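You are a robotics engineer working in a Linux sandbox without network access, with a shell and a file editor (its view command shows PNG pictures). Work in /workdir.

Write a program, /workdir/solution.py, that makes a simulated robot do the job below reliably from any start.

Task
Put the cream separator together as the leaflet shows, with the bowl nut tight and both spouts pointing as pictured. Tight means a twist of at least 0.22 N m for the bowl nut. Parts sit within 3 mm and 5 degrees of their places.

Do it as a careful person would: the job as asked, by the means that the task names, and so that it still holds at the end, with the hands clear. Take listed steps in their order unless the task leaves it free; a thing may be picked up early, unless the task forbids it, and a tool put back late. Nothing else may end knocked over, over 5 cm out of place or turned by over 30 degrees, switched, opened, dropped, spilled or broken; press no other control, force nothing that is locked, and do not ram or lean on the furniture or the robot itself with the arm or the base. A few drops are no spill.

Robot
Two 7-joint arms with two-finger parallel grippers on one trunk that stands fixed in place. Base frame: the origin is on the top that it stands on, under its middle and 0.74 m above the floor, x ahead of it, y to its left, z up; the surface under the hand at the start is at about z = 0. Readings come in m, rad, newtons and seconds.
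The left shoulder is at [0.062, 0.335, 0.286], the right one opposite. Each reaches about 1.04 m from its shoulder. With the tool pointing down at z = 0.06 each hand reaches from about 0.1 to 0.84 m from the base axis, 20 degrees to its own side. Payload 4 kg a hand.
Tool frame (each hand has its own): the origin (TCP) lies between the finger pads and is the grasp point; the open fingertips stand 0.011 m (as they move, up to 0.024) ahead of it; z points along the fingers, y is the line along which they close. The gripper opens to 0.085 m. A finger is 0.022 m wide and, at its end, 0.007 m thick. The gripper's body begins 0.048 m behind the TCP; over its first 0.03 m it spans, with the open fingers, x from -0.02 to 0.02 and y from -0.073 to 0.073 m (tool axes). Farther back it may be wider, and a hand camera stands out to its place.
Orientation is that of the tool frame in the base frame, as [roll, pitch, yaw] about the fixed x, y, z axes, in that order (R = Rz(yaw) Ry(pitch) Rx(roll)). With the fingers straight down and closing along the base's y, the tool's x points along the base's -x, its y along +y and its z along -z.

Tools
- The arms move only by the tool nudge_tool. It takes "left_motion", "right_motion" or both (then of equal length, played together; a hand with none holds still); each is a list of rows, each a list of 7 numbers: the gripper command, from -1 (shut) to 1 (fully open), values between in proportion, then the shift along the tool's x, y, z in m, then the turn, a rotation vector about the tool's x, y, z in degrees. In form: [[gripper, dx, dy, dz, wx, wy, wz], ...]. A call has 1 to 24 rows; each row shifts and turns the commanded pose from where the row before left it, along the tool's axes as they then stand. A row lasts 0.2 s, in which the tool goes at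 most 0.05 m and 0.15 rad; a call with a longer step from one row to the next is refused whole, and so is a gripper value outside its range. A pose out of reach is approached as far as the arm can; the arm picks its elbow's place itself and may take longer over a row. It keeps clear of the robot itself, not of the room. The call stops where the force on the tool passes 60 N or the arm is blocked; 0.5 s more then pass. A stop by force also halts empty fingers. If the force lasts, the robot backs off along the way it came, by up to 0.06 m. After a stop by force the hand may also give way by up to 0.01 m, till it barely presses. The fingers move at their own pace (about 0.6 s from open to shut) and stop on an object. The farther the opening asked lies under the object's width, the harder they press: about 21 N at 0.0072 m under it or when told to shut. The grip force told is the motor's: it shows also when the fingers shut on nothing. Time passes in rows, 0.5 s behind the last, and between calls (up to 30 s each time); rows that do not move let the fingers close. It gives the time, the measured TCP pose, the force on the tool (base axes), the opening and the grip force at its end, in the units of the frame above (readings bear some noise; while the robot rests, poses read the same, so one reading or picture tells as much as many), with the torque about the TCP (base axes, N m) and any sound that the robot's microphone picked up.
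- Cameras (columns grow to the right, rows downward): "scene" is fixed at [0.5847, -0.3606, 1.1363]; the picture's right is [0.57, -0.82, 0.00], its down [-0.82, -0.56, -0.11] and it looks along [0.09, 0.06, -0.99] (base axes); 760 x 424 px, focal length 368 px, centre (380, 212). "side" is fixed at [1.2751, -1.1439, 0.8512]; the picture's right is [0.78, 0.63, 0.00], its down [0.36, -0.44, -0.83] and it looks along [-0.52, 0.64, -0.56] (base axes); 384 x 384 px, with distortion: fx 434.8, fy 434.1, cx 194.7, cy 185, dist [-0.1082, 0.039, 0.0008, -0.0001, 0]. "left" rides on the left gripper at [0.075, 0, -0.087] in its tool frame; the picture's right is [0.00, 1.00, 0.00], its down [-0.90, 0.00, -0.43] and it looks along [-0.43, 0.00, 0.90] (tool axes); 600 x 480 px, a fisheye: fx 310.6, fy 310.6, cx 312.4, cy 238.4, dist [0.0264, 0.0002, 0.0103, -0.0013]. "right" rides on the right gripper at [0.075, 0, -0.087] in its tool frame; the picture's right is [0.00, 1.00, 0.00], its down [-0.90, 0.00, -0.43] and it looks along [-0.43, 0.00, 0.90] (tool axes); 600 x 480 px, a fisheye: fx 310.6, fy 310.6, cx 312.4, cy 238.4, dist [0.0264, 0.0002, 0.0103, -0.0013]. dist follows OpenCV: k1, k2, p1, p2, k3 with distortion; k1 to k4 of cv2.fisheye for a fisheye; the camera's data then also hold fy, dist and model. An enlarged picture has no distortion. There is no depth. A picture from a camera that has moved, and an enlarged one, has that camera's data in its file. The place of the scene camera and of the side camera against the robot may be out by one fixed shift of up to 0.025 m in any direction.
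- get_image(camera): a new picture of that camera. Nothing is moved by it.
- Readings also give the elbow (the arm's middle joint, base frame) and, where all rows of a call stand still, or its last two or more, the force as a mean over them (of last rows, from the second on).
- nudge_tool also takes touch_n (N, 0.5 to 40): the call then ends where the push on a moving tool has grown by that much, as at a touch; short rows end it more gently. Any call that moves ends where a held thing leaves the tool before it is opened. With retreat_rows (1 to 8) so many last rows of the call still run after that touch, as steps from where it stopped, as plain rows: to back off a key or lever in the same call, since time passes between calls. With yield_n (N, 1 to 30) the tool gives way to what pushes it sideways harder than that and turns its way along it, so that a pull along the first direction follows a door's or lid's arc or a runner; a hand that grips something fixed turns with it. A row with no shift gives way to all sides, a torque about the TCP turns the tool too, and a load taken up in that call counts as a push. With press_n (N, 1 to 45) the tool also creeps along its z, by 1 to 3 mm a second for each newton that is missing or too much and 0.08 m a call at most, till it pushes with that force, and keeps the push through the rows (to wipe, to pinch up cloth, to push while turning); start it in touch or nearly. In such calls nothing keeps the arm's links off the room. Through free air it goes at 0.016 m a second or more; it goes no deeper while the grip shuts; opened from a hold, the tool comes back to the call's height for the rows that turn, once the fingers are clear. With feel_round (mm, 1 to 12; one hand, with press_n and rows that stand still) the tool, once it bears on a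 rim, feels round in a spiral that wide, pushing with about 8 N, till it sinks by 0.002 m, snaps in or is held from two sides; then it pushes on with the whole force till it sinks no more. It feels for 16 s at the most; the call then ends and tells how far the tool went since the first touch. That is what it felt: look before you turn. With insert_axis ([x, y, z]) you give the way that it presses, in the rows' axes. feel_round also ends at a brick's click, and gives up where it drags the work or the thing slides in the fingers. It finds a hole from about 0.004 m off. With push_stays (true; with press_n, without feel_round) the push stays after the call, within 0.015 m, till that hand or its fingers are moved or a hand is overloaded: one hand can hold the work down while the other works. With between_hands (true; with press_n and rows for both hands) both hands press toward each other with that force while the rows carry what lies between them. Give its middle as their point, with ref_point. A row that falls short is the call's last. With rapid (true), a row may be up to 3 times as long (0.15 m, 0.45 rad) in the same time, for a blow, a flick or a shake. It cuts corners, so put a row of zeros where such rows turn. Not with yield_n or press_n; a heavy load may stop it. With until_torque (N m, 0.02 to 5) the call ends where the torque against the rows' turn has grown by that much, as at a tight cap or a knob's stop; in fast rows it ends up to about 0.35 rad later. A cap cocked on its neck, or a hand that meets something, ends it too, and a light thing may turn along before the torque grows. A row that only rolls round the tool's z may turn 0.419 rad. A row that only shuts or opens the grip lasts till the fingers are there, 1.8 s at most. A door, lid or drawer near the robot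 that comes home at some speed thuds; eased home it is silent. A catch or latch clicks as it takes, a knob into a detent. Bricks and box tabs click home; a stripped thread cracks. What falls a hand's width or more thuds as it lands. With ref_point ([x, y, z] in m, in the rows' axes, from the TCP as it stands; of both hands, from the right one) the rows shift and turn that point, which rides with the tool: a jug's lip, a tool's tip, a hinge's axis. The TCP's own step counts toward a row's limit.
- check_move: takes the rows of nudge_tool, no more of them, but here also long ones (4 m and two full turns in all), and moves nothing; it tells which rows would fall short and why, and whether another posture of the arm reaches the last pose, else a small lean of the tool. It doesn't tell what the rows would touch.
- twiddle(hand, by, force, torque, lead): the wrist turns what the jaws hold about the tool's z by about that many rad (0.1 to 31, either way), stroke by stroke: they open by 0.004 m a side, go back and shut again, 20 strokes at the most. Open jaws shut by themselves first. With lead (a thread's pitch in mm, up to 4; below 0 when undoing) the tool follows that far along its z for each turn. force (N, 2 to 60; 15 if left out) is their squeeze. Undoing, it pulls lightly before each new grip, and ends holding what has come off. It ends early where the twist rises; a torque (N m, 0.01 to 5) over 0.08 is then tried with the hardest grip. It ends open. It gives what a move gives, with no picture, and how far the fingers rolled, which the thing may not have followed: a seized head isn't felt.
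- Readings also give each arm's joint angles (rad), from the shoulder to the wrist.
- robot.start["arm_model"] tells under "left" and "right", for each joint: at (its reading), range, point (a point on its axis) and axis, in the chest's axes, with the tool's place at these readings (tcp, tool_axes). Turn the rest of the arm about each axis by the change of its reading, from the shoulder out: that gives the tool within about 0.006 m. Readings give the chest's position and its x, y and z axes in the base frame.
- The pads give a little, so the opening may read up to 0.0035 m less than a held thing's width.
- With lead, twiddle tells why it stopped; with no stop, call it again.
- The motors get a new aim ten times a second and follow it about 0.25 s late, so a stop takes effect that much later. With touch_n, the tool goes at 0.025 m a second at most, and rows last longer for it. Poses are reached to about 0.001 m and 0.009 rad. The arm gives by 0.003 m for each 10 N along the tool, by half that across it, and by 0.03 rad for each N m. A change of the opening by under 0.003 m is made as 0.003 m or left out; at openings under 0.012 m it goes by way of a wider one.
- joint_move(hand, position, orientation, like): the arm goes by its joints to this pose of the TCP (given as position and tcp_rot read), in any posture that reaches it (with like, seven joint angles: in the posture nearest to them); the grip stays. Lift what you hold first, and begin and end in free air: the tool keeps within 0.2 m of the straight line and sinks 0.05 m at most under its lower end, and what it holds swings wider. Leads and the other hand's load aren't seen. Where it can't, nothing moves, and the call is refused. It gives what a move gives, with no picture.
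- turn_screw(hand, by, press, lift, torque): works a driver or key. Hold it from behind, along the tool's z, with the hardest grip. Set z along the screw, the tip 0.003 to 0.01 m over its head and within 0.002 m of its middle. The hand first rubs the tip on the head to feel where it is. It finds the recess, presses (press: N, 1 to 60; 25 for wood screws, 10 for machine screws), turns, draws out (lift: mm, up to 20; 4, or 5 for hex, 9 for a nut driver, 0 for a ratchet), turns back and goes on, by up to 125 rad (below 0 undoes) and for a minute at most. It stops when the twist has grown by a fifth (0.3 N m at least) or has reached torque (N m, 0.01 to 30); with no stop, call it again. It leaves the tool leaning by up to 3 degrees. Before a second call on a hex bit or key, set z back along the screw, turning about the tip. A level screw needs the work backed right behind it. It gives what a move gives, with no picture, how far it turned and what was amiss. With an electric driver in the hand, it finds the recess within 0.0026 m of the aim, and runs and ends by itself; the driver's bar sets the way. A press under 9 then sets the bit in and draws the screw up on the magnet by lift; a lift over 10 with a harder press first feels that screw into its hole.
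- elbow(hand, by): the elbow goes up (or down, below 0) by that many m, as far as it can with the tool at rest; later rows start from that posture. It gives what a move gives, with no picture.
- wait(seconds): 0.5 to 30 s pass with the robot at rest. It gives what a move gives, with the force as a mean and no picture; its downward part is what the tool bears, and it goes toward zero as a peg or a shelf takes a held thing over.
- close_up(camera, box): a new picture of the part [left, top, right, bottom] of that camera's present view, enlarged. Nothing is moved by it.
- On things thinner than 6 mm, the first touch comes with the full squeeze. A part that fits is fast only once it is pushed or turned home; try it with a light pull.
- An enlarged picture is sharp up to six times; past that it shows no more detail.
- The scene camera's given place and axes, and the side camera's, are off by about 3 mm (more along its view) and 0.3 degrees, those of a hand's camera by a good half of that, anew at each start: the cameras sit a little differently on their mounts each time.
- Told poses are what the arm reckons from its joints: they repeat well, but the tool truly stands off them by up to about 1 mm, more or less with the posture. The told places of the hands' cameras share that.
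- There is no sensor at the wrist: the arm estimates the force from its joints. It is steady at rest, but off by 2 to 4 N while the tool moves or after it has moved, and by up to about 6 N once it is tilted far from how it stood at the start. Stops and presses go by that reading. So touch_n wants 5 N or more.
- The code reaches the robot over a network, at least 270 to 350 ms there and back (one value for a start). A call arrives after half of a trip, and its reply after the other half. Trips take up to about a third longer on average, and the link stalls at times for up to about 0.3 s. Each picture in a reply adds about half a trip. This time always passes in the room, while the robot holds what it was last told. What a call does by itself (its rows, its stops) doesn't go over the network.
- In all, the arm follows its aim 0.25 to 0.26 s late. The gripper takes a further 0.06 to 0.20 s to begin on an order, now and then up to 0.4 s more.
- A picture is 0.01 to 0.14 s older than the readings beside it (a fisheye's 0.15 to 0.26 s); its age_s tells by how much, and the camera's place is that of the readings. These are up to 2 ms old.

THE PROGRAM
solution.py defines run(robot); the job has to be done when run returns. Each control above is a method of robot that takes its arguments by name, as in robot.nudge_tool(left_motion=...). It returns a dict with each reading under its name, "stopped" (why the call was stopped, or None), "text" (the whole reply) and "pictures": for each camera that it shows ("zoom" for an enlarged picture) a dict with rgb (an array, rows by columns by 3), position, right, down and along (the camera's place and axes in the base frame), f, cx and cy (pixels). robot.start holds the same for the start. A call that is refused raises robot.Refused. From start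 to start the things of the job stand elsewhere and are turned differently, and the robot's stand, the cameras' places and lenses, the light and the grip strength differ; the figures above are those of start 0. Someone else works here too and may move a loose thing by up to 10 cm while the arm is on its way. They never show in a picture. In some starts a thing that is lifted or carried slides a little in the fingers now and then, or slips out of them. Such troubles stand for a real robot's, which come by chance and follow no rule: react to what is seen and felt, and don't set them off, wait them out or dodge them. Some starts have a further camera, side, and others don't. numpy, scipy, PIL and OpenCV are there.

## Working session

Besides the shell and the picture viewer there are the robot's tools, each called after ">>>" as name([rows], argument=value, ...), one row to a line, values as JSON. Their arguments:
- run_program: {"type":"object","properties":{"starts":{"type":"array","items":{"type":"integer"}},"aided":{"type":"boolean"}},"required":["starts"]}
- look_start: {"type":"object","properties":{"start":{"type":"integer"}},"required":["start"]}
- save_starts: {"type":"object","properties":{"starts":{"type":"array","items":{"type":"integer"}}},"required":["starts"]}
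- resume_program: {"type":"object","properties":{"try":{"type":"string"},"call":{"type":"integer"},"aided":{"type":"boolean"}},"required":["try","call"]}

Start 0 reads:
time: 0.0
left_position: [0.5418, 0.0427, 0.3001]
left_tcp_rot: [-3.142, 0.0, 3.141]
left_ft_force: [0.0, 0.0, 0.0]
left_wrist_torque: [0.0, 0.0, 0.0]
left_width: 0.0852
left_grip_force: 0.0
left_joint angles: [0.361, 0.66, -0.384, 0.986, 0.232, 1.534, 2.463]
left_elbow: [0.301, 0.2449, 0.62]
right_position: [0.4915, -0.4194, 0.345]
right_tcp_rot: [-3.141, 0.0, 3.142]
right_ft_force: [0.0, 0.0, 0.0]
right_wrist_torque: [0.0, 0.0, 0.0]
right_width: 0.0852
right_grip_force: 0.1
right_joint angles: [0.543, 0.483, 1.234, 1.391, -0.454, 1.576, -2.492]
right_elbow: [0.2372, -0.234, 0.6559]
chest position: [-0.0, -0.0001, 0.2859]
chest axes: [[1.0, 0.0, 0.0], [0.0, 1.0, 0.0], [0.0, 0.0, 1.0]]
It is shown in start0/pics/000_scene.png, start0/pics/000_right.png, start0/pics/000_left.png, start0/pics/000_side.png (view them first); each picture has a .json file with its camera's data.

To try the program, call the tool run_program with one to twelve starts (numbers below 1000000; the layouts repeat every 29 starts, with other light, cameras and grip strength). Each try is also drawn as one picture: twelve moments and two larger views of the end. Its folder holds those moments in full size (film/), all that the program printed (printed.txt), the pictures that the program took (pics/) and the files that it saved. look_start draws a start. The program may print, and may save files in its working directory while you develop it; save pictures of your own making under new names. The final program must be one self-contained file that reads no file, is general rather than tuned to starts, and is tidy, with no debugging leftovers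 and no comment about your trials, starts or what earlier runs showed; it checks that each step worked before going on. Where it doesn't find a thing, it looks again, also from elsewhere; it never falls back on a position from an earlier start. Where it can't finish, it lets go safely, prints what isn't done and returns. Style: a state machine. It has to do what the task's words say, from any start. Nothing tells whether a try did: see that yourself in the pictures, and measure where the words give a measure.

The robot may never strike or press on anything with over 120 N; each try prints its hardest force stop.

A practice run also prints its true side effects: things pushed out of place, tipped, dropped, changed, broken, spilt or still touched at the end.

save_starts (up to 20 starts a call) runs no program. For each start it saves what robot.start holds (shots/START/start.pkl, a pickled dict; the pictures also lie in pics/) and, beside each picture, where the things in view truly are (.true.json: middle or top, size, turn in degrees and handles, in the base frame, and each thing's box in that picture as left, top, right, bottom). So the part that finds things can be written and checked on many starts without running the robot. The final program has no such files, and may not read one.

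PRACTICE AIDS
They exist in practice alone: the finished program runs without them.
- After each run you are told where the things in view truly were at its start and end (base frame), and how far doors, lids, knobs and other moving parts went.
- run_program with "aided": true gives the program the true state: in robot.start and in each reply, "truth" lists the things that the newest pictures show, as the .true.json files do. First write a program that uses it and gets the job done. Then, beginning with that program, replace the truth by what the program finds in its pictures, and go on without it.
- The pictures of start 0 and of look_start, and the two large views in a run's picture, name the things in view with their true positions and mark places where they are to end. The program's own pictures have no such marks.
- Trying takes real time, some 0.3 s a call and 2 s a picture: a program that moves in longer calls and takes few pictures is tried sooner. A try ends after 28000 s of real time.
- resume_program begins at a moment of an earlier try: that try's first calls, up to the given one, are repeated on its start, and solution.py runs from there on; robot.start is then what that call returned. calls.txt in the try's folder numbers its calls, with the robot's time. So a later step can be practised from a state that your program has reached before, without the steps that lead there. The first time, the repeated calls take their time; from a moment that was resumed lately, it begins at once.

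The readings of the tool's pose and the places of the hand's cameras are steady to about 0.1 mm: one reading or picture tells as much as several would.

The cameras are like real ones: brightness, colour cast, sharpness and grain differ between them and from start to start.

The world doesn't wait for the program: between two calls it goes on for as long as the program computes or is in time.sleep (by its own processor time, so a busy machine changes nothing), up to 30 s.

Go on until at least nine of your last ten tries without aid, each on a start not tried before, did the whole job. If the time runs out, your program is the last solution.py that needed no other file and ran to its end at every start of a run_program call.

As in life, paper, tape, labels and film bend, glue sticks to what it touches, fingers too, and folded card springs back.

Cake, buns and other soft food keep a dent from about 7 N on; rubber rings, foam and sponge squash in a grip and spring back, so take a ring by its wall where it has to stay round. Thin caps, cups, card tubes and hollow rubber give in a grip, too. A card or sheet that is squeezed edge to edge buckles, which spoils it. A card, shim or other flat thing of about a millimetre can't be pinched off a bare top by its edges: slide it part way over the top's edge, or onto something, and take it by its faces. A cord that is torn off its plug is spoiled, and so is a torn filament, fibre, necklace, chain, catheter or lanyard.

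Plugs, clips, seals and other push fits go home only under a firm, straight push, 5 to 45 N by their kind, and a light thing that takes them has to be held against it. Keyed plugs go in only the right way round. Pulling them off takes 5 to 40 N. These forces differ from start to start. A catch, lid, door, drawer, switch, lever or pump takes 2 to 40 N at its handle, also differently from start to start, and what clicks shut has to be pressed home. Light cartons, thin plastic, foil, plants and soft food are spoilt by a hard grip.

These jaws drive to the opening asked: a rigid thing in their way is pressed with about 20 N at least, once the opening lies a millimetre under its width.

```bash
cd /workdir; ls -laR . | head -60; cat start0/pics/*.json | head -150; nproc; free -g; python3 -V
```

```text
.:
total 16
drwxr-xr-x  4 agent agent 4096 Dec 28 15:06 .
drwxr-xr-x 22 root  root  4096 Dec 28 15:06 ..
drwxr-xr-x  2 agent agent 4096 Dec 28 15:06 pics
drwxr-xr-x  3 agent agent 4096 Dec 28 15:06 start0

./pics:
total 8
drwxr-xr-x 2 agent agent 4096 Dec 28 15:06 .
drwxr-xr-x 4 agent agent 4096 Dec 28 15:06 ..

./start0:
total 12
drwxr-xr-x 3 agent agent 4096 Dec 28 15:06 .
drwxr-xr-x 4 agent agent 4096 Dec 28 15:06 ..
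drwxr-xr-x 2 agent agent 4096 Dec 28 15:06 pics

./start0/pics:
total 1564
drwxr-xr-x 2 agent agent   4096 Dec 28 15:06 .
drwxr-xr-x 3 agent agent   4096 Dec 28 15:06 ..
-rw-r--r-- 1 agent agent    271 Jan  1  1970 000_left.json
-rw-r--r-- 1 agent agent 396100 Jan  1  1970 000_left.png
-rw-r--r-- 1 agent agent    271 Jan  1  1970 000_right.json
-rw-r--r-- 1 agent agent 384312 Jan  1  1970 000_right.png
-rw-r--r-- 1 agent agent    198 Jan  1  1970 000_scene.json
-rw-r--r-- 1 agent agent 523028 Jan  1  1970 000_scene.png
-rw-r--r-- 1 agent agent    275 Jan  1  1970 000_side.json
-rw-r--r-- 1 agent agent 267086 Jan  1  1970 000_side.png
{"position": [0.4671, 0.0418, 0.3868], "right": [0.0002, 1.0, 0.0017], "down": [0.9023, -0.0009, 0.4311], "along": [0.4311, 0.0014, -0.9023], "f": 310.6, "cx": 312.4, "cy": 238.4, "fy": 310.6, "dist": [0.0264, 0.0002, 0.0103, -0.0013], "model": "fisheye", "age_s": 0.241}{"position": [0.4158, -0.4197, 0.4321], "right": [-0.0006, 1.0, 0.001], "down": [0.9021, 0.0001, 0.4315], "along": [0.4315, 0.0012, -0.9021], "f": 310.6, "cx": 312.4, "cy": 238.4, "fy": 310.6, "dist": [0.0264, 0.0002, 0.0103, -0.0013], "model": "fisheye", "age_s": 0.228}{"position": [0.5847, -0.3606, 1.1363], "right": [0.5672, -0.8236, 0.0], "down": [-0.8186, -0.5638, -0.1095], "along": [0.0902, 0.0621, -0.994], "f": 368.1, "cx": 380.0, "cy": 212.0, "age_s": 0.067}{"position": [1.2751, -1.1439, 0.8512], "right": [0.7764, 0.6302, 0.0], "down": [0.3551, -0.4376, -0.8261], "along": [-0.5206, 0.6414, -0.5635], "f": 434.8, "cx": 194.7, "cy": 185.0, "fy": 434.1, "dist": [-0.1082, 0.039, 0.0008, -0.0001, 0], "model": "radial", "age_s": 0.11}2
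               total        used        free      shared  buff/cache   available
Mem:               3           0           3           0           0           3
Swap:              0           0           0
Python 3.13.15
```

View /workdir/start0/pics/000_scene.png

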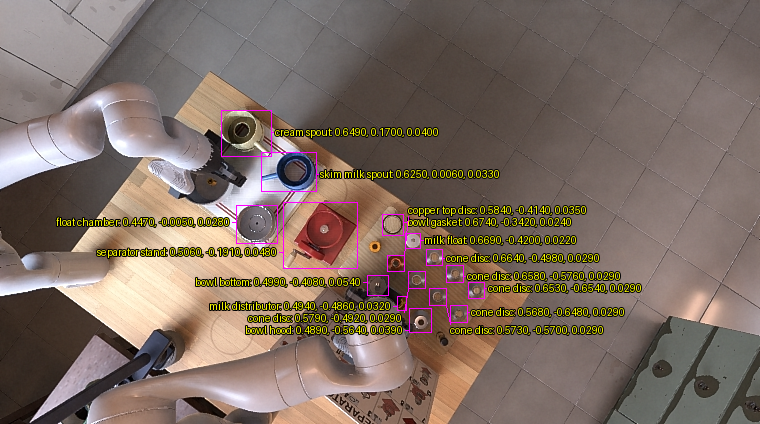

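View /workdir/start0/pics/000_right.png

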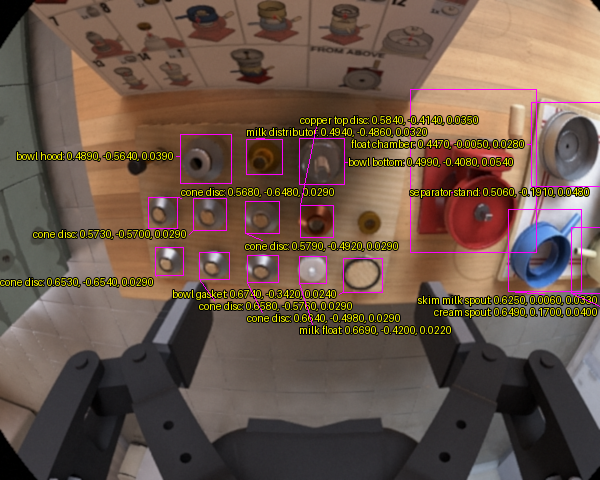

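View /workdir/start0/pics/000_left.png

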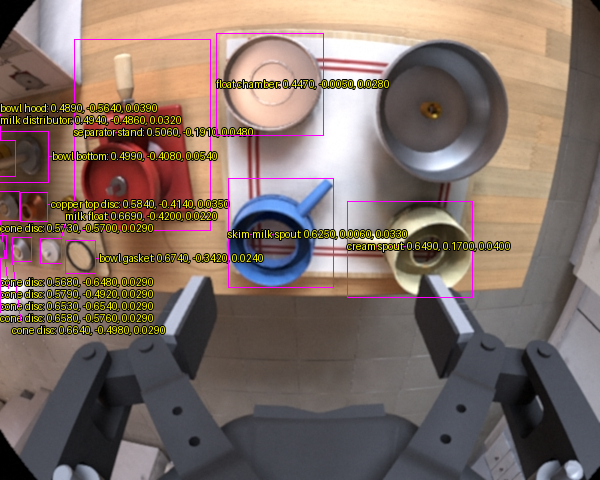

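View /workdir/start0/pics/000_side.png

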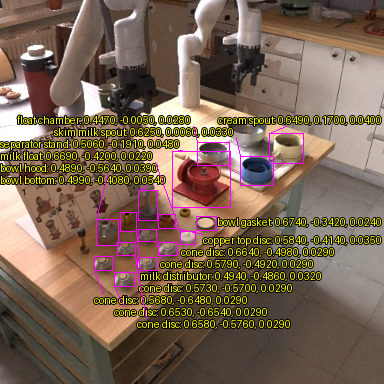

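>>> save_starts(starts=[0,1,2,3,4,5,6,7,8,9,10,11,12,13,14,15,16,17,18,19])

```text
shots/0: start.pkl, pics/000_scene.true.json, pics/000_right.true.json, pics/000_left.true.json, pics/000_side.true.json
shots/1: start.pkl, pics/000_scene.true.json, pics/000_right.true.json, pics/000_left.true.json, pics/000_side.true.json
shots/2: start.pkl, pics/000_scene.true.json, pics/000_right.true.json, pics/000_left.true.json, pics/000_side.true.json
shots/3: start.pkl, pics/000_scene.true.json, pics/000_right.true.json, pics/000_left.true.json, pics/000_side.true.json
shots/4: start.pkl, pics/000_scene.true.json, pics/000_right.true.json, pics/000_left.true.json, pics/000_side.true.json
shots/5: start.pkl, pics/000_scene.true.json, pics/000_right.true.json, pics/000_left.true.json, pics/000_side.true.json
shots/6: start.pkl, pics/000_scene.true.json, pics/000_right.true.json, pics/000_left.true.json, pics/000_side.true.json
shots/7: start.pkl, pics/000_scene.true.json, pics/000_right.true.json, pics/000_left.true.json, pics/000_side.true.json
shots/8: start.pkl, pics/000_scene.true.json, pics/000_right.true.json, pics/000_left.true.json, pics/000_side.true.json
shots/9: start.pkl, pics/000_scene.true.json, pics/000_right.true.json, pics/000_left.true.json, pics/000_side.true.json
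shots/10: start.pkl, pics/000_scene.true.json, pics/000_right.true.json, pics/000_left.true.json, pics/000_side.true.json
shots/11: start.pkl, pics/000_scene.true.json, pics/000_right.true.json, pics/000_left.true.json, pics/000_side.true.json
shots/12: start.pkl, pics/000_scene.true.json, pics/000_right.true.json, pics/000_left.true.json, pics/000_side.true.json
shots/13: start.pkl, pics/000_scene.true.json, pics/000_right.true.json, pics/000_left.true.json, pics/000_side.true.json
shots/14: start.pkl, pics/000_scene.true.json, pics/000_right.true.json, pics/000_left.true.json, pics/000_side.true.json
shots/15: start.pkl, pics/000_scene.true.json, pics/000_right.true.json, pics/000_left.true.json, pics/000_side.true.json
shots/16: start.pkl, pics/000_scene.true.json, pics/000_right.true.json, pics/000_left.true.json, pics/000_side.true.json
shots/17: start.pkl, pics/000_scene.true.json, pics/000_right.true.json, pics/000_left.true.json, pics/000_side.true.json
shots/18: start.pkl, pics/000_scene.true.json, pics/000_right.true.json, pics/000_left.true.json, pics/000_side.true.json
shots/19: start.pkl, pics/000_scene.true.json, pics/000_right.true.json, pics/000_left.true.json, pics/000_side.true.json
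```

>>> save_starts(starts=[20,21,22,23,24,25,26,27,28])

```text
shots/20: start.pkl, pics/000_scene.true.json, pics/000_right.true.json, pics/000_left.true.json, pics/000_side.true.json
shots/21: start.pkl, pics/000_scene.true.json, pics/000_right.true.json, pics/000_left.true.json, pics/000_side.true.json
shots/22: start.pkl, pics/000_scene.true.json, pics/000_right.true.json, pics/000_left.true.json, pics/000_side.true.json
shots/23: start.pkl, pics/000_scene.true.json, pics/000_right.true.json, pics/000_left.true.json, pics/000_side.true.json
shots/24: start.pkl, pics/000_scene.true.json, pics/000_right.true.json, pics/000_left.true.json, pics/000_side.true.json
shots/25: start.pkl, pics/000_scene.true.json, pics/000_right.true.json, pics/000_left.true.json, pics/000_side.true.json
shots/26: start.pkl, pics/000_scene.true.json, pics/000_right.true.json, pics/000_left.true.json, pics/000_side.true.json
shots/27: start.pkl, pics/000_scene.true.json, pics/000_right.true.json, pics/000_left.true.json, pics/000_side.true.json
shots/28: start.pkl, pics/000_scene.true.json, pics/000_right.true.json, pics/000_left.true.json, pics/000_side.true.json
```

```bash
cd /workdir; ls -R shots/0; cat shots/0/pics/000_scene.true.json; echo; cat shots/0/pics/000_left.true.json; python3 -c "
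import pickle
d=pickle.load(open('shots/0/start.pkl','rb'))
for k,v in d.items():
    if k=='pictures':
        for c,p in v.items(): print(c,{a:(b.shape if hasattr(b,'shape') and b.ndim>1 else b) for a,b in p.items()})
    else: print(k,repr(v))
"; pip list 2>/dev/null
```

```text
shots/0:
pics
start.pkl

shots/0/pics:
000_left.json
000_left.png
000_left.true.json
000_right.json
000_right.png
000_right.true.json
000_scene.json
000_scene.png
000_scene.true.json
000_side.json
000_side.png
000_side.true.json
{"time_s": 0.0, "things": [{"name": "separator stand", "centre": [0.506, -0.191, 0.048], "size": [0.136, 0.21, 0.096], "yaw": 92.0, "tilt": 0, "foot_top_z": [0.0, 0.096], "box": [283, 202, 357, 268]}, {"name": "bowl bottom", "centre": [0.499, -0.408, 0.054], "size": [0.062, 0.062, 0.087], "yaw": 86.0, "tilt": 0, "foot_top_z": [0.01, 0.097], "box": [367, 275, 388, 295]}, {"name": "bowl gasket", "centre": [0.674, -0.342, 0.024], "size": [0.061, 0.061, 0.004], "yaw": 86.0, "tilt": 0, "foot_top_z": [0.022, 0.026], "box": [382, 214, 403, 235]}, {"name": "milk distributor", "centre": [0.494, -0.486, 0.032], "size": [0.047, 0.047, 0.044], "yaw": 86.0, "tilt": 0, "foot_top_z": [0.01, 0.055], "box": [397, 296, 406, 310]}, {"name": "cone disc", "centre": [0.573, -0.57, 0.029], "size": [0.049, 0.049, 0.012], "yaw": 86.0, "tilt": 0, "foot_top_z": [0.023, 0.035], "box": [429, 288, 446, 305]}, {"name": "cone disc", "centre": [0.568, -0.648, 0.029], "size": [0.049, 0.049, 0.012], "yaw": 86.0, "tilt": 0, "foot_top_z": [0.023, 0.035], "box": [450, 305, 467, 322]}, {"name": "cone disc", "centre": [0.579, -0.492, 0.029], "size": [0.049, 0.049, 0.012], "yaw": 86.0, "tilt": 0, "foot_top_z": [0.023, 0.035], "box": [408, 271, 425, 288]}, {"name": "cone disc", "centre": [0.653, -0.654, 0.029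], "size": [0.049, 0.049, 0.012], "yaw": 86.0, "tilt": 0, "foot_top_z": [0.023, 0.035], "box": [468, 282, 484, 298]}, {"name": "cone disc", "centre": [0.658, -0.576, 0.029], "size": [0.049, 0.049, 0.012], "yaw": 86.0, "tilt": 0, "foot_top_z": [0.023, 0.035], "box": [446, 265, 463, 282]}, {"name": "cone disc", "centre": [0.664, -0.498, 0.029], "size": [0.049, 0.049, 0.012], "yaw": 86.0, "tilt": 0, "foot_top_z": [0.023, 0.035], "box": [426, 249, 442, 265]}, {"name": "copper top disc", "centre": [0.584, -0.414, 0.035], "size": [0.049, 0.049, 0.024], "yaw": 86.0, "tilt": 0, "foot_top_z": [0.023, 0.048], "box": [387, 255, 404, 271]}, {"name": "bowl hood", "centre": [0.489, -0.564, 0.039], "size": [0.06, 0.06, 0.058], "yaw": 86.0, "tilt": 0, "foot_top_z": [0.01, 0.068], "box": [409, 308, 431, 332]}, {"name": "skim milk spout", "centre": [0.625, 0.006, 0.033], "size": [0.165, 0.116, 0.046], "yaw": 136.0, "tilt": 0, "foot_top_z": [0.01, 0.056], "box": [261, 152, 316, 191]}, {"name": "cream spout", "centre": [0.649, 0.17, 0.04], "size": [0.165, 0.116, 0.06], "yaw": -97.0, "tilt": 0, "foot_top_z": [0.01, 0.07], "box": [221, 110, 271, 156]}, {"name": "float chamber", "centre": [0.447, -0.005, 0.028], "size": [0.116, 0.116, 0.036], "yaw": 88.0, "tilt": 0, "foot_top_z": [0.01, 0.046], "box": [236, 205, 277, 243]}, {"name": "milk float", "centre": [0.669, -0.42, 0.022], "size": [0.044, 0.044, 0.023], "yaw": 86.0, "tilt": 0, "foot_top_z": [0.01, 0.033], "box": [405, 233, 420, 248]}]}
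{"time_s": 0.0, "things": [{"name": "separator stand", "centre": [0.506, -0.191, 0.048], "size": [0.136, 0.21, 0.096], "yaw": 92.0, "tilt": 0, "foot_top_z": [0.0, 0.096], "box": [74, 39, 210, 230]}, {"name": "bowl bottom", "centre": [0.499, -0.408, 0.054], "size": [0.062, 0.062, 0.087], "yaw": 86.0, "tilt": 0, "foot_top_z": [0.01, 0.097], "box": [-14, 131, 48, 182]}, {"name": "bowl gasket", "centre": [0.674, -0.342, 0.024], "size": [0.061, 0.061, 0.004], "yaw": 86.0, "tilt": 0, "foot_top_z": [0.022, 0.026], "box": [65, 240, 95, 273]}, {"name": "milk distributor", "centre": [0.494, -0.486, 0.032], "size": [0.047, 0.047, 0.044], "yaw": 86.0, "tilt": 0, "foot_top_z": [0.01, 0.055], "box": [-21, 140, 15, 176]}, {"name": "cone disc", "centre": [0.573, -0.57, 0.029], "size": [0.049, 0.049, 0.012], "yaw": 86.0, "tilt": 0, "foot_top_z": [0.023, 0.035], "box": [-24, 191, -5, 219]}, {"name": "cone disc", "centre": [0.568, -0.648, 0.029], "size": [0.049, 0.049, 0.012], "yaw": 86.0, "tilt": 0, "foot_top_z": [0.023, 0.035], "box": [-43, 192, -26, 218]}, {"name": "cone disc", "centre": [0.579, -0.492, 0.029], "size": [0.049, 0.049, 0.012], "yaw": 86.0, "tilt": 0, "foot_top_z": [0.023, 0.035], "box": [-2, 191, 19, 220]}, {"name": "cone disc", "centre": [0.653, -0.654, 0.029], "size": [0.049, 0.049, 0.012], "yaw": 86.0, "tilt": 0, "foot_top_z": [0.023, 0.035], "box": [-30, 232, -15, 255]}, {"name": "cone disc", "centre": [0.658, -0.576, 0.029], "size": [0.049, 0.049, 0.012], "yaw": 86.0, "tilt": 0, "foot_top_z": [0.023, 0.035], "box": [-10, 235, 6, 258]}, {"name": "cone disc", "centre": [0.664, -0.498, 0.029], "size": [0.049, 0.049, 0.012], "yaw": 86.0, "tilt": 0, "foot_top_z": [0.023, 0.035], "box": [12, 237, 31, 261]}, {"name": "copper top disc", "centre": [0.584, -0.414, 0.035], "size":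 [0.049, 0.049, 0.024], "yaw": 86.0, "tilt": 0, "foot_top_z": [0.023, 0.048], "box": [20, 192, 47, 221]}, {"name": "bowl hood", "centre": [0.489, -0.564, 0.039], "size": [0.06, 0.06, 0.058], "yaw": 86.0, "tilt": 0, "foot_top_z": [0.01, 0.068], "box": [-52, 139, -7, 185]}, {"name": "skim milk spout", "centre": [0.625, 0.006, 0.033], "size": [0.165, 0.116, 0.046], "yaw": 136.0, "tilt": 0, "foot_top_z": [0.01, 0.056], "box": [228, 178, 333, 287]}, {"name": "cream spout", "centre": [0.649, 0.17, 0.04], "size": [0.165, 0.116, 0.06], "yaw": -97.0, "tilt": 0, "foot_top_z": [0.01, 0.07], "box": [347, 201, 472, 297]}, {"name": "float chamber", "centre": [0.447, -0.005, 0.028], "size": [0.116, 0.116, 0.036], "yaw": 88.0, "tilt": 0, "foot_top_z": [0.01, 0.046], "box": [216, 33, 323, 135]}, {"name": "milk float", "centre": [0.669, -0.42, 0.022], "size": [0.044, 0.044, 0.023], "yaw": 86.0, "tilt": 0, "foot_top_z": [0.01, 0.033], "box": [40, 238, 61, 263]}]}stopped None
text 'time: 0.0\nleft_position: [0.5418, 0.0427, 0.3001]\nleft_tcp_rot: [-3.142, 0.0, 3.141]\nleft_ft_force: [0.0, 0.0, 0.0]\nleft_wrist_torque: [0.0, 0.0, 0.0]\nleft_width: 0.0852\nleft_grip_force: 0.0\nleft_joint angles: [0.361, 0.66, -0.384, 0.986, 0.232, 1.534, 2.463]\nleft_elbow: [0.301, 0.2449, 0.62]\nright_position: [0.4915, -0.4194, 0.345]\nright_tcp_rot: [-3.141, 0.0, 3.142]\nright_ft_force: [0.0, 0.0, 0.0]\nright_wrist_torque: [0.0, 0.0, 0.0]\nright_width: 0.0852\nright_grip_force: 0.1\nright_joint angles: [0.543, 0.483, 1.234, 1.391, -0.454, 1.576, -2.492]\nright_elbow: [0.2372, -0.234, 0.6559]\nchest position: [-0.0, -0.0001, 0.2859]\nchest axes: [[1.0, 0.0, 0.0], [0.0, 1.0, 0.0], [0.0, 0.0, 1.0]]'
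time 0.0
left_position [0.5418, 0.0427, 0.3001]
left_tcp_rot [-3.142, 0.0, 3.141]
left_ft_force [0.0, 0.0, 0.0]
left_wrist_torque [0.0, 0.0, 0.0]
left_width 0.0852
left_grip_force 0.0
left_joint angles [0.361, 0.66, -0.384, 0.986, 0.232, 1.534, 2.463]
left_elbow [0.301, 0.2449, 0.62]
right_position [0.4915, -0.4194, 0.345]
right_tcp_rot [-3.141, 0.0, 3.142]
right_ft_force [0.0, 0.0, 0.0]
right_wrist_torque [0.0, 0.0, 0.0]
right_width 0.0852
right_grip_force 0.1
right_joint angles [0.543, 0.483, 1.234, 1.391, -0.454, 1.576, -2.492]
right_elbow [0.2372, -0.234, 0.6559]
chest position [-0.0, -0.0001, 0.2859]
chest axes [[1.0, 0.0, 0.0], [0.0, 1.0, 0.0], [0.0, 0.0, 1.0]]
scene {'position': array([ 0.5847, -0.3606,  1.1363]), 'right': array([ 0.5672, -0.8236,  0.    ]), 'down': array([-0.8186, -0.5638, -0.1095]), 'along': array([ 0.0902,  0.0621, -0.994 ]), 'f': 368.1, 'cx': 380.0, 'cy': 212.0, 'age_s': 0.067, 'rgb': (424, 760, 3)}
right {'position': array([ 0.4158, -0.4197,  0.4321]), 'right': array([-6.e-04,  1.e+00,  1.e-03]), 'down': array([9.021e-01, 1.000e-04, 4.315e-01]), 'along': array([ 0.4315,  0.0012, -0.9021]), 'f': 310.6, 'cx': 312.4, 'cy': 238.4, 'fy': 310.6, 'dist': array([ 0.0264,  0.0002,  0.0103, -0.0013]), 'model': 'fisheye', 'age_s': 0.228, 'rgb': (480, 600, 3)}
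left {'position': array([0.4671, 0.0418, 0.3868]), 'right': array([2.0e-04, 1.0e+00, 1.7e-03]), 'down': array([ 9.023e-01, -9.000e-04,  4.311e-01]), 'along': array([ 0.4311,  0.0014, -0.9023]), 'f': 310.6, 'cx': 312.4, 'cy': 238.4, 'fy': 310.6, 'dist': array([ 0.0264,  0.0002,  0.0103, -0.0013]), 'model': 'fisheye', 'age_s': 0.241, 'rgb': (480, 600, 3)}
side {'position': array([ 1.2751, -1.1439,  0.8512]), 'right': array([0.7764, 0.6302, 0.    ]), 'down': array([ 0.3551, -0.4376, -0.8261]), 'along': array([-0.5206,  0.6414, -0.5635]), 'f': 434.8, 'cx': 194.7, 'cy': 185.0, 'fy': 434.1, 'dist': array([-1.082e-01,  3.900e-02,  8.000e-04, -1.000e-04,  0.000e+00]), 'model': 'radial', 'age_s': 0.11, 'rgb': (384, 384, 3)}
arm_model {'left': {'at': [0.36093, 0.65921, -0.38415, 0.98594, 0.23195, 1.53397, 2.46249], 'range': [[-3.05433, 3.05433], [-2.19911, 2.19911], [-3.05433, 3.05433], [0.03491, 2.53073], [-3.05433, 3.05433], [-2.04204, 2.04204], [-3.05433, 3.05433]], 'point': [[0.06, 0.33, -0.1283], [0.0619, 0.335, 0.0], [0.1847, 0.2955, 0.1663], [0.3014, 0.2451, 0.3341], [0.4596, 0.1094, 0.3279], [0.5419, 0.0428, 0.3239], [0.5418, 0.0427, 0.1565]], 'axis': [[0.0, 0.0, -1.0], [0.3532, 0.9356, 0.0], [0.573, -0.2163, 0.7905], [0.6046, 0.7627, -0.2296], [0.7777, -0.6276, -0.037], [0.628, 0.7782, 0.0001], [0.0, 0.0002, -1.0]], 'slides': [False, False, False, False, False, False, False], 'tcp': [0.5418, 0.0427, 0.0144], 'tool_axes': [[-1.0, -0.0001, 0.0], [-0.0001, 1.0, 0.0002], [0.0, 0.0002, -1.0]]}, 'right': {'at': [0.54297, 0.48363, 1.23377, 1.39173, -0.45396, 1.57673, -2.4932], 'range': [[-3.05433, 3.05433], [-2.19911, 2.19911], [-3.05433, 3.05433], [0.03491, 2.53073], [-3.05433, 3.05433], [-2.04204, 2.04204], [-3.05433, 3.05433]], 'point': [[0.06, -0.33, -0.1283], [0.0628, -0.3346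, 0.0], [0.1498, -0.2895, 0.1863], [0.2371, -0.2344, 0.3697], [0.4067, -0.3556, 0.3683], [0.4913, -0.4194, 0.369], [0.4914, -0.4193, 0.2015]], 'axis': [[0.0, 0.0, 1.0], [-0.5167, 0.8561, 0.0], [-0.3981, -0.2403, -0.8853], [0.5445, 0.7148, -0.4389], [-0.7974, 0.6034, -0.0064], [0.6035, 0.7974, -0.0003], [-0.0002, 0.0005, 1.0]], 'slides': [False, False, False, False, False, False, False], 'tcp': [0.4915, -0.4194, 0.0595], 'tool_axes': [[-1.0, -0.0006, -0.0002], [-0.0006, 1.0, -0.0005], [0.0002, -0.0005, -1.0]]}}
```

```bash
cd /workdir; python3 -c "
import pkgutil
print(sorted(m.name for m in pkgutil.iter_modules() if not m.name.startswith('_'))[-400:])
import cv2,numpy,scipy; print(cv2.__version__,numpy.__version__,scipy.__version__)"
mkdir -p v; cat > mont.py <<'E'
import sys,cv2,numpy as np
def mont(ims,cols,out,scale=1.0,labels=None):
    ims=[cv2.imread(i) if isinstance(i,str) else i for i in ims]
    ims=[cv2.resize(i,None,fx=scale,fy=scale,interpolation=cv2.INTER_AREA if scale<1 else cv2.INTER_CUBIC) for i in ims]
    h=max(i.shape[0] for i in ims);w=max(i.shape[1] for i in ims)
    rows=(len(ims)+cols-1)//cols
    M=np.zeros((rows*h,cols*w,3),np.uint8)
    for k,i in enumerate(ims):
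        if i.ndim==2: i=cv2.cvtColor(i,cv2.COLOR_GRAY2BGR)
        i=i.copy()
        if labels: cv2.putText(i,str(labels[k]),(3,16),0,0.55,(0,255,255),2)
        M[k//cols*h:k//cols*h+i.shape[0],k%cols*w:k%cols*w+i.shape[1]]=i
    cv2.imwrite(out,M)
if __name__=='__main__':
    import os
    mont(sys.argv[4:],int(sys.argv[2]),sys.argv[1],float(sys.argv[3]),[os.path.basename(a)[:-4] for a in sys.argv[4:]])
E
python3 -c "
from mont import mont
mont([f'shots/{i}/pics/000_scene.png' for i in range(12)],3,'v/a.png',0.85,list(range(12)))
mont([f'shots/{i}/pics/000_right.png' for i in range(9)],3,'v/b.png',1,list(range(12)))
"
python3 - <<'E'
import json,glob,pickle
for s in range(29):
    th={}
    for f in glob.glob(f'/workdir/shots/{s}/pics/*.true.json'):
        for t in json.load(open(f))['things']:
            th[(t['name'],tuple(t['centre']))]=t
    d=pickle.load(open(f'/workdir/shots/{s}/start.pkl','rb'))
    from collections import Counter
    c=Counter(k[0] for k in th)
    st=[t for t in th.values() if t['name']=='separator stand'][0]
    bb=[t for t in th.values() if t['name']=='bowl bottom']
    print(s,list(d['pictures']),d['left_position'],d['right_position'],st['centre'],st['size'],st['yaw'],bb and (bb[0]['centre'],bb[0]['yaw']),c['cone disc'],len(c))
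    if s==0: print(c)
E
```

```text
['OpenGL', 'PIL', 'abc', 'absl', 'antigravity', 'argparse', 'array', 'ast', 'asyncio', 'base64', 'bdb', 'binascii', 'bisect', 'bz2', 'cProfile', 'calendar', 'cmath', 'cmd', 'code', 'codecs', 'codeop', 'collections', 'colorsys', 'compileall', 'concurrent', 'configparser', 'contextlib', 'contextvars', 'copy', 'copyreg', 'csv', 'ctypes', 'curses', 'cv2', 'dataclasses', 'datetime', 'dbm', 'decimal', 'difflib', 'dis', 'doctest', 'email', 'encodings', 'ensurepip', 'enum', 'etils', 'fcntl', 'filecmp', 'fileinput', 'fnmatch', 'fractions', 'fsspec', 'ftplib', 'functools', 'genericpath', 'getopt', 'getpass', 'gettext', 'glfw', 'glob', 'graphlib', 'grp', 'gzip', 'hashlib', 'heapq', 'hmac', 'html', 'http', 'idlelib', 'imaplib', 'importlib', 'importlib_resources', 'inspect', 'io', 'ipaddress', 'json', 'keyword', 'linecache', 'locale', 'logging', 'lzma', 'mailbox', 'math', 'mimetypes', 'mmap', 'modulefinder', 'mujoco', 'multiprocessing', 'netrc', 'ntpath', 'nturl2path', 'numbers', 'numpy', 'opcode', 'operator', 'optparse', 'os', 'pathlib', 'pdb', 'pickle', 'pickletools', 'pkgutil', 'platform', 'plistlib', 'poplib', 'posixpath', 'pprint', 'profile', 'pstats', 'pty', 'py_compile', 'pyclbr', 'pydoc', 'pydoc_data', 'pyexpat', 'queue', 'quopri', 'random', 're', 'readline', 'reprlib', 'resource', 'rlcompleter', 'robot_link', 'runpy', 'sched', 'scipy', 'secrets', 'select', 'selectors', 'shelve', 'shlex', 'shutil', 'signal', 'site', 'smtplib', 'socket', 'socketserver', 'sqlite3', 'sre_compile', 'sre_constants', 'sre_parse', 'ssl', 'stat', 'statistics', 'string', 'stringprep', 'struct', 'subprocess', 'symtable', 'sysconfig', 'syslog', 'tabnanny', 'tarfile', 'tempfile', 'termios', 'test', 'textwrap', 'this', 'threading', 'timeit', 'tkinter', 'token', 'tokenize',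 'tomllib', 'trace', 'traceback', 'tracemalloc', 'tty', 'turtle', 'turtledemo', 'types', 'typing', 'typing_extensions', 'unicodedata', 'unittest', 'urllib', 'uuid', 'venv', 'warnings', 'wave', 'weakref', 'webbrowser', 'wsgiref', 'xml', 'xmlrpc', 'xxlimited', 'xxlimited_35', 'xxsubtype', 'zipapp', 'zipfile', 'zipimport', 'zipp', 'zlib', 'zoneinfo']
4.12.0 2.3.5 1.16.1
0 ['scene', 'right', 'left', 'side'] [0.5418, 0.0427, 0.3001] [0.4915, -0.4194, 0.345] [0.506, -0.191, 0.048] [0.136, 0.21, 0.096] 92.0 ([0.499, -0.408, 0.054], 86.0) 6 11
Counter({'cone disc': 6, 'separator stand': 1, 'bowl bottom': 1, 'bowl gasket': 1, 'milk distributor': 1, 'copper top disc': 1, 'bowl hood': 1, 'skim milk spout': 1, 'cream spout': 1, 'float chamber': 1, 'milk float': 1})
1 ['scene', 'right', 'left', 'side'] [0.5426, -0.0296, 0.2896] [0.453, -0.4325, 0.3644] [0.5, -0.19, 0.048] [0.136, 0.21, 0.096] 90.0 ([0.48, -0.402, 0.054], 86.0) 6 11
2 ['scene', 'right', 'left', 'side'] [0.4597, 0.0178, 0.3752] [0.4366, -0.451, 0.275] [0.5, -0.19, 0.048] [0.136, 0.21, 0.096] 90.0 ([0.502, -0.408, 0.054], 92.0) 6 11
3 ['scene', 'right', 'left', 'side'] [0.5423, -0.039, 0.2976] [0.4651, -0.5058, 0.344] [0.509, -0.191, 0.048] [0.136, 0.21, 0.096] 92.0 ([0.495, -0.412, 0.054], 90.0) 6 11
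4 ['scene', 'right', 'left', 'side'] [0.46, -0.0074, 0.3728] [0.4262, -0.4379, 0.3205] [0.5, -0.188, 0.048] [0.136, 0.21, 0.096] 91.0 ([0.508, -0.41, 0.054], 87.0) 6 11
5 ['scene', 'right', 'left', 'side'] [0.4595, 0.0053, 0.3755] [0.4047, -0.4624, 0.2792] [0.492, -0.189, 0.048] [0.136, 0.21, 0.096] 88.0 ([0.495, -0.412, 0.054], 90.0) 6 11
6 ['scene', 'right', 'left', 'side'] [0.5433, 0.0184, 0.3009] [0.4761, -0.3944, 0.3001] [0.5, -0.19, 0.048] [0.136, 0.21, 0.096] 90.0 ([0.505, -0.414, 0.054], 88.0) 6 11
7 ['scene', 'right', 'left', 'side'] [0.4601, 0.0058, 0.3754] [0.5032, -0.5792, 0.2671] [0.492, -0.19, 0.048] [0.136, 0.21, 0.096] 90.0 ([0.495, -0.412, 0.054], 90.0) 6 11
8 ['scene', 'right', 'left', 'side'] [0.543, 0.0317, 0.2984] [0.4948, -0.4126, 0.2801] [0.5, -0.19, 0.048] [0.136, 0.21, 0.096] 90.0 ([0.486, -0.411, 0.054], 92.0) 6 11
9 ['scene', 'right', 'left', 'side'] [0.4587, 0.0313, 0.3751] [0.4342, -0.4528, 0.2734] [0.5, -0.19, 0.048] [0.136, 0.21, 0.096] 90.0 ([0.509, -0.411, 0.054], 88.0) 6 11
10 ['scene', 'right', 'left', 'side'] [0.5433, -0.0129, 0.2921] [0.2129, -0.6396, 0.3556] [0.5, -0.19, 0.048] [0.136, 0.21, 0.096] 90.0 ([0.508, -0.403, 0.054], 86.0) 6 11
11 ['scene', 'right', 'left', 'side'] [0.5424, -0.0341, 0.309] [0.4156, -0.4701, 0.3199] [0.507, -0.192, 0.048] [0.136, 0.21, 0.096] 89.0 ([0.512, -0.407, 0.054], 90.0) 6 11
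12 ['scene', 'right', 'left', 'side'] [0.5413, 0.0482, 0.286] [0.4006, -0.4824, 0.3499] [0.498, -0.192, 0.048] [0.136, 0.21, 0.096] 92.0 ([0.496, -0.41, 0.054], 90.0) 6 11
13 ['scene', 'right', 'left', 'side'] [0.5434, -0.0025, 0.2987] [0.4102, -0.3572, 0.336] [0.5, -0.19, 0.048] [0.136, 0.21, 0.096] 90.0 ([0.502, -0.409, 0.054], 89.0) 6 11
14 ['scene', 'right', 'left', 'side'] [0.46, 0.0051, 0.3755] [0.5193, -0.508, 0.3004] [0.5, -0.19, 0.048] [0.136, 0.21, 0.096] 90.0 ([0.503, -0.408, 0.054], 84.0) 6 11
15 ['scene', 'right', 'left', 'side'] [0.5433, 0.0185, 0.3132] [0.4451, -0.5237, 0.3589] [0.501, -0.191, 0.048] [0.136, 0.21, 0.096] 92.0 ([0.512, -0.402, 0.054], 87.0) 6 11
16 ['scene', 'right', 'left', 'side'] [0.459, -0.0299, 0.3749] [0.456, -0.4302, 0.2795] [0.5, -0.19, 0.048] [0.136, 0.21, 0.096] 90.0 ([0.495, -0.412, 0.054], 90.0) 6 11
17 ['scene', 'right', 'left', 'side'] [0.4586, -0.0342, 0.3752] [0.4776, -0.4923, 0.2881] [0.494, -0.189, 0.048] [0.136, 0.21, 0.096] 91.0 ([0.505, -0.406, 0.054], 87.0) 6 11
18 ['scene', 'right', 'left', 'side'] [0.4572, 0.0493, 0.372] [0.4032, -0.3651, 0.3313] [0.5, -0.19, 0.048] [0.136, 0.21, 0.096] 90.0 ([0.501, -0.402, 0.054], 87.0) 6 11
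19 ['scene', 'right', 'left', 'side'] [0.5412, 0.0511, 0.2966] [0.5001, -0.5062, 0.2996] [0.5, -0.19, 0.048] [0.136, 0.21, 0.096] 90.0 ([0.51, -0.407, 0.054], 89.0) 6 11
20 ['scene', 'right', 'left', 'side'] [0.5406, 0.0512, 0.305] [0.4332, -0.4326, 0.3141] [0.5, -0.19, 0.048] [0.136, 0.21, 0.096] 90.0 ([0.495, -0.412, 0.054], 90.0) 6 11
21 ['scene', 'right', 'left', 'side'] [0.4597, -0.012, 0.3752] [0.3437, -0.3054, 0.3583] [0.5, -0.19, 0.048] [0.136, 0.21, 0.096] 90.0 ([0.487, -0.406, 0.054], 89.0) 6 11
22 ['scene', 'right', 'left', 'side'] [0.4587, 0.0289, 0.3749] [0.5069, -0.4278, 0.2983] [0.505, -0.19, 0.048] [0.136, 0.21, 0.096] 88.0 ([0.485, -0.408, 0.054], 92.0) 6 11
23 ['scene', 'right', 'left', 'side'] [0.5428, 0.0234, 0.2918] [0.4632, -0.5237, 0.3006] [0.5, -0.19, 0.048] [0.136, 0.21, 0.096] 90.0 ([0.492, -0.414, 0.054], 89.0) 6 11
24 ['scene', 'right', 'left', 'side'] [0.5402, 0.0622, 0.2824] [0.411, -0.4734, 0.2857] [0.5, -0.19, 0.048] [0.136, 0.21, 0.096] 90.0 ([0.492, -0.405, 0.054], 91.0) 6 11
25 ['scene', 'right', 'left', 'side'] [0.4564, 0.0506, 0.3751] [0.4921, -0.4125, 0.322] [0.498, -0.194, 0.048] [0.136, 0.21, 0.096] 89.0 ([0.47, -0.411, 0.054], 92.0) 6 11
26 ['scene', 'right', 'left', 'side'] [0.5423, 0.0427, 0.2932] [0.3899, -0.4516, 0.338] [0.511, -0.196, 0.048] [0.136, 0.21, 0.096] 90.0 ([0.484, -0.405, 0.054], 87.0) 6 11
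27 ['scene', 'right', 'left', 'side'] [0.4591, -0.0047, 0.375] [0.4666, -0.4274, 0.334] [0.498, -0.19, 0.048] [0.136, 0.21, 0.096] 88.0 ([0.487, -0.409, 0.054], 88.0) 6 11
28 ['scene', 'right', 'left', 'side'] [0.5423, 0.0341, 0.2921] [0.4531, -0.4265, 0.3076] [0.5, -0.19, 0.048] [0.136, 0.21, 0.096] 90.0 ([0.514, -0.404, 0.054], 87.0) 6 11
```

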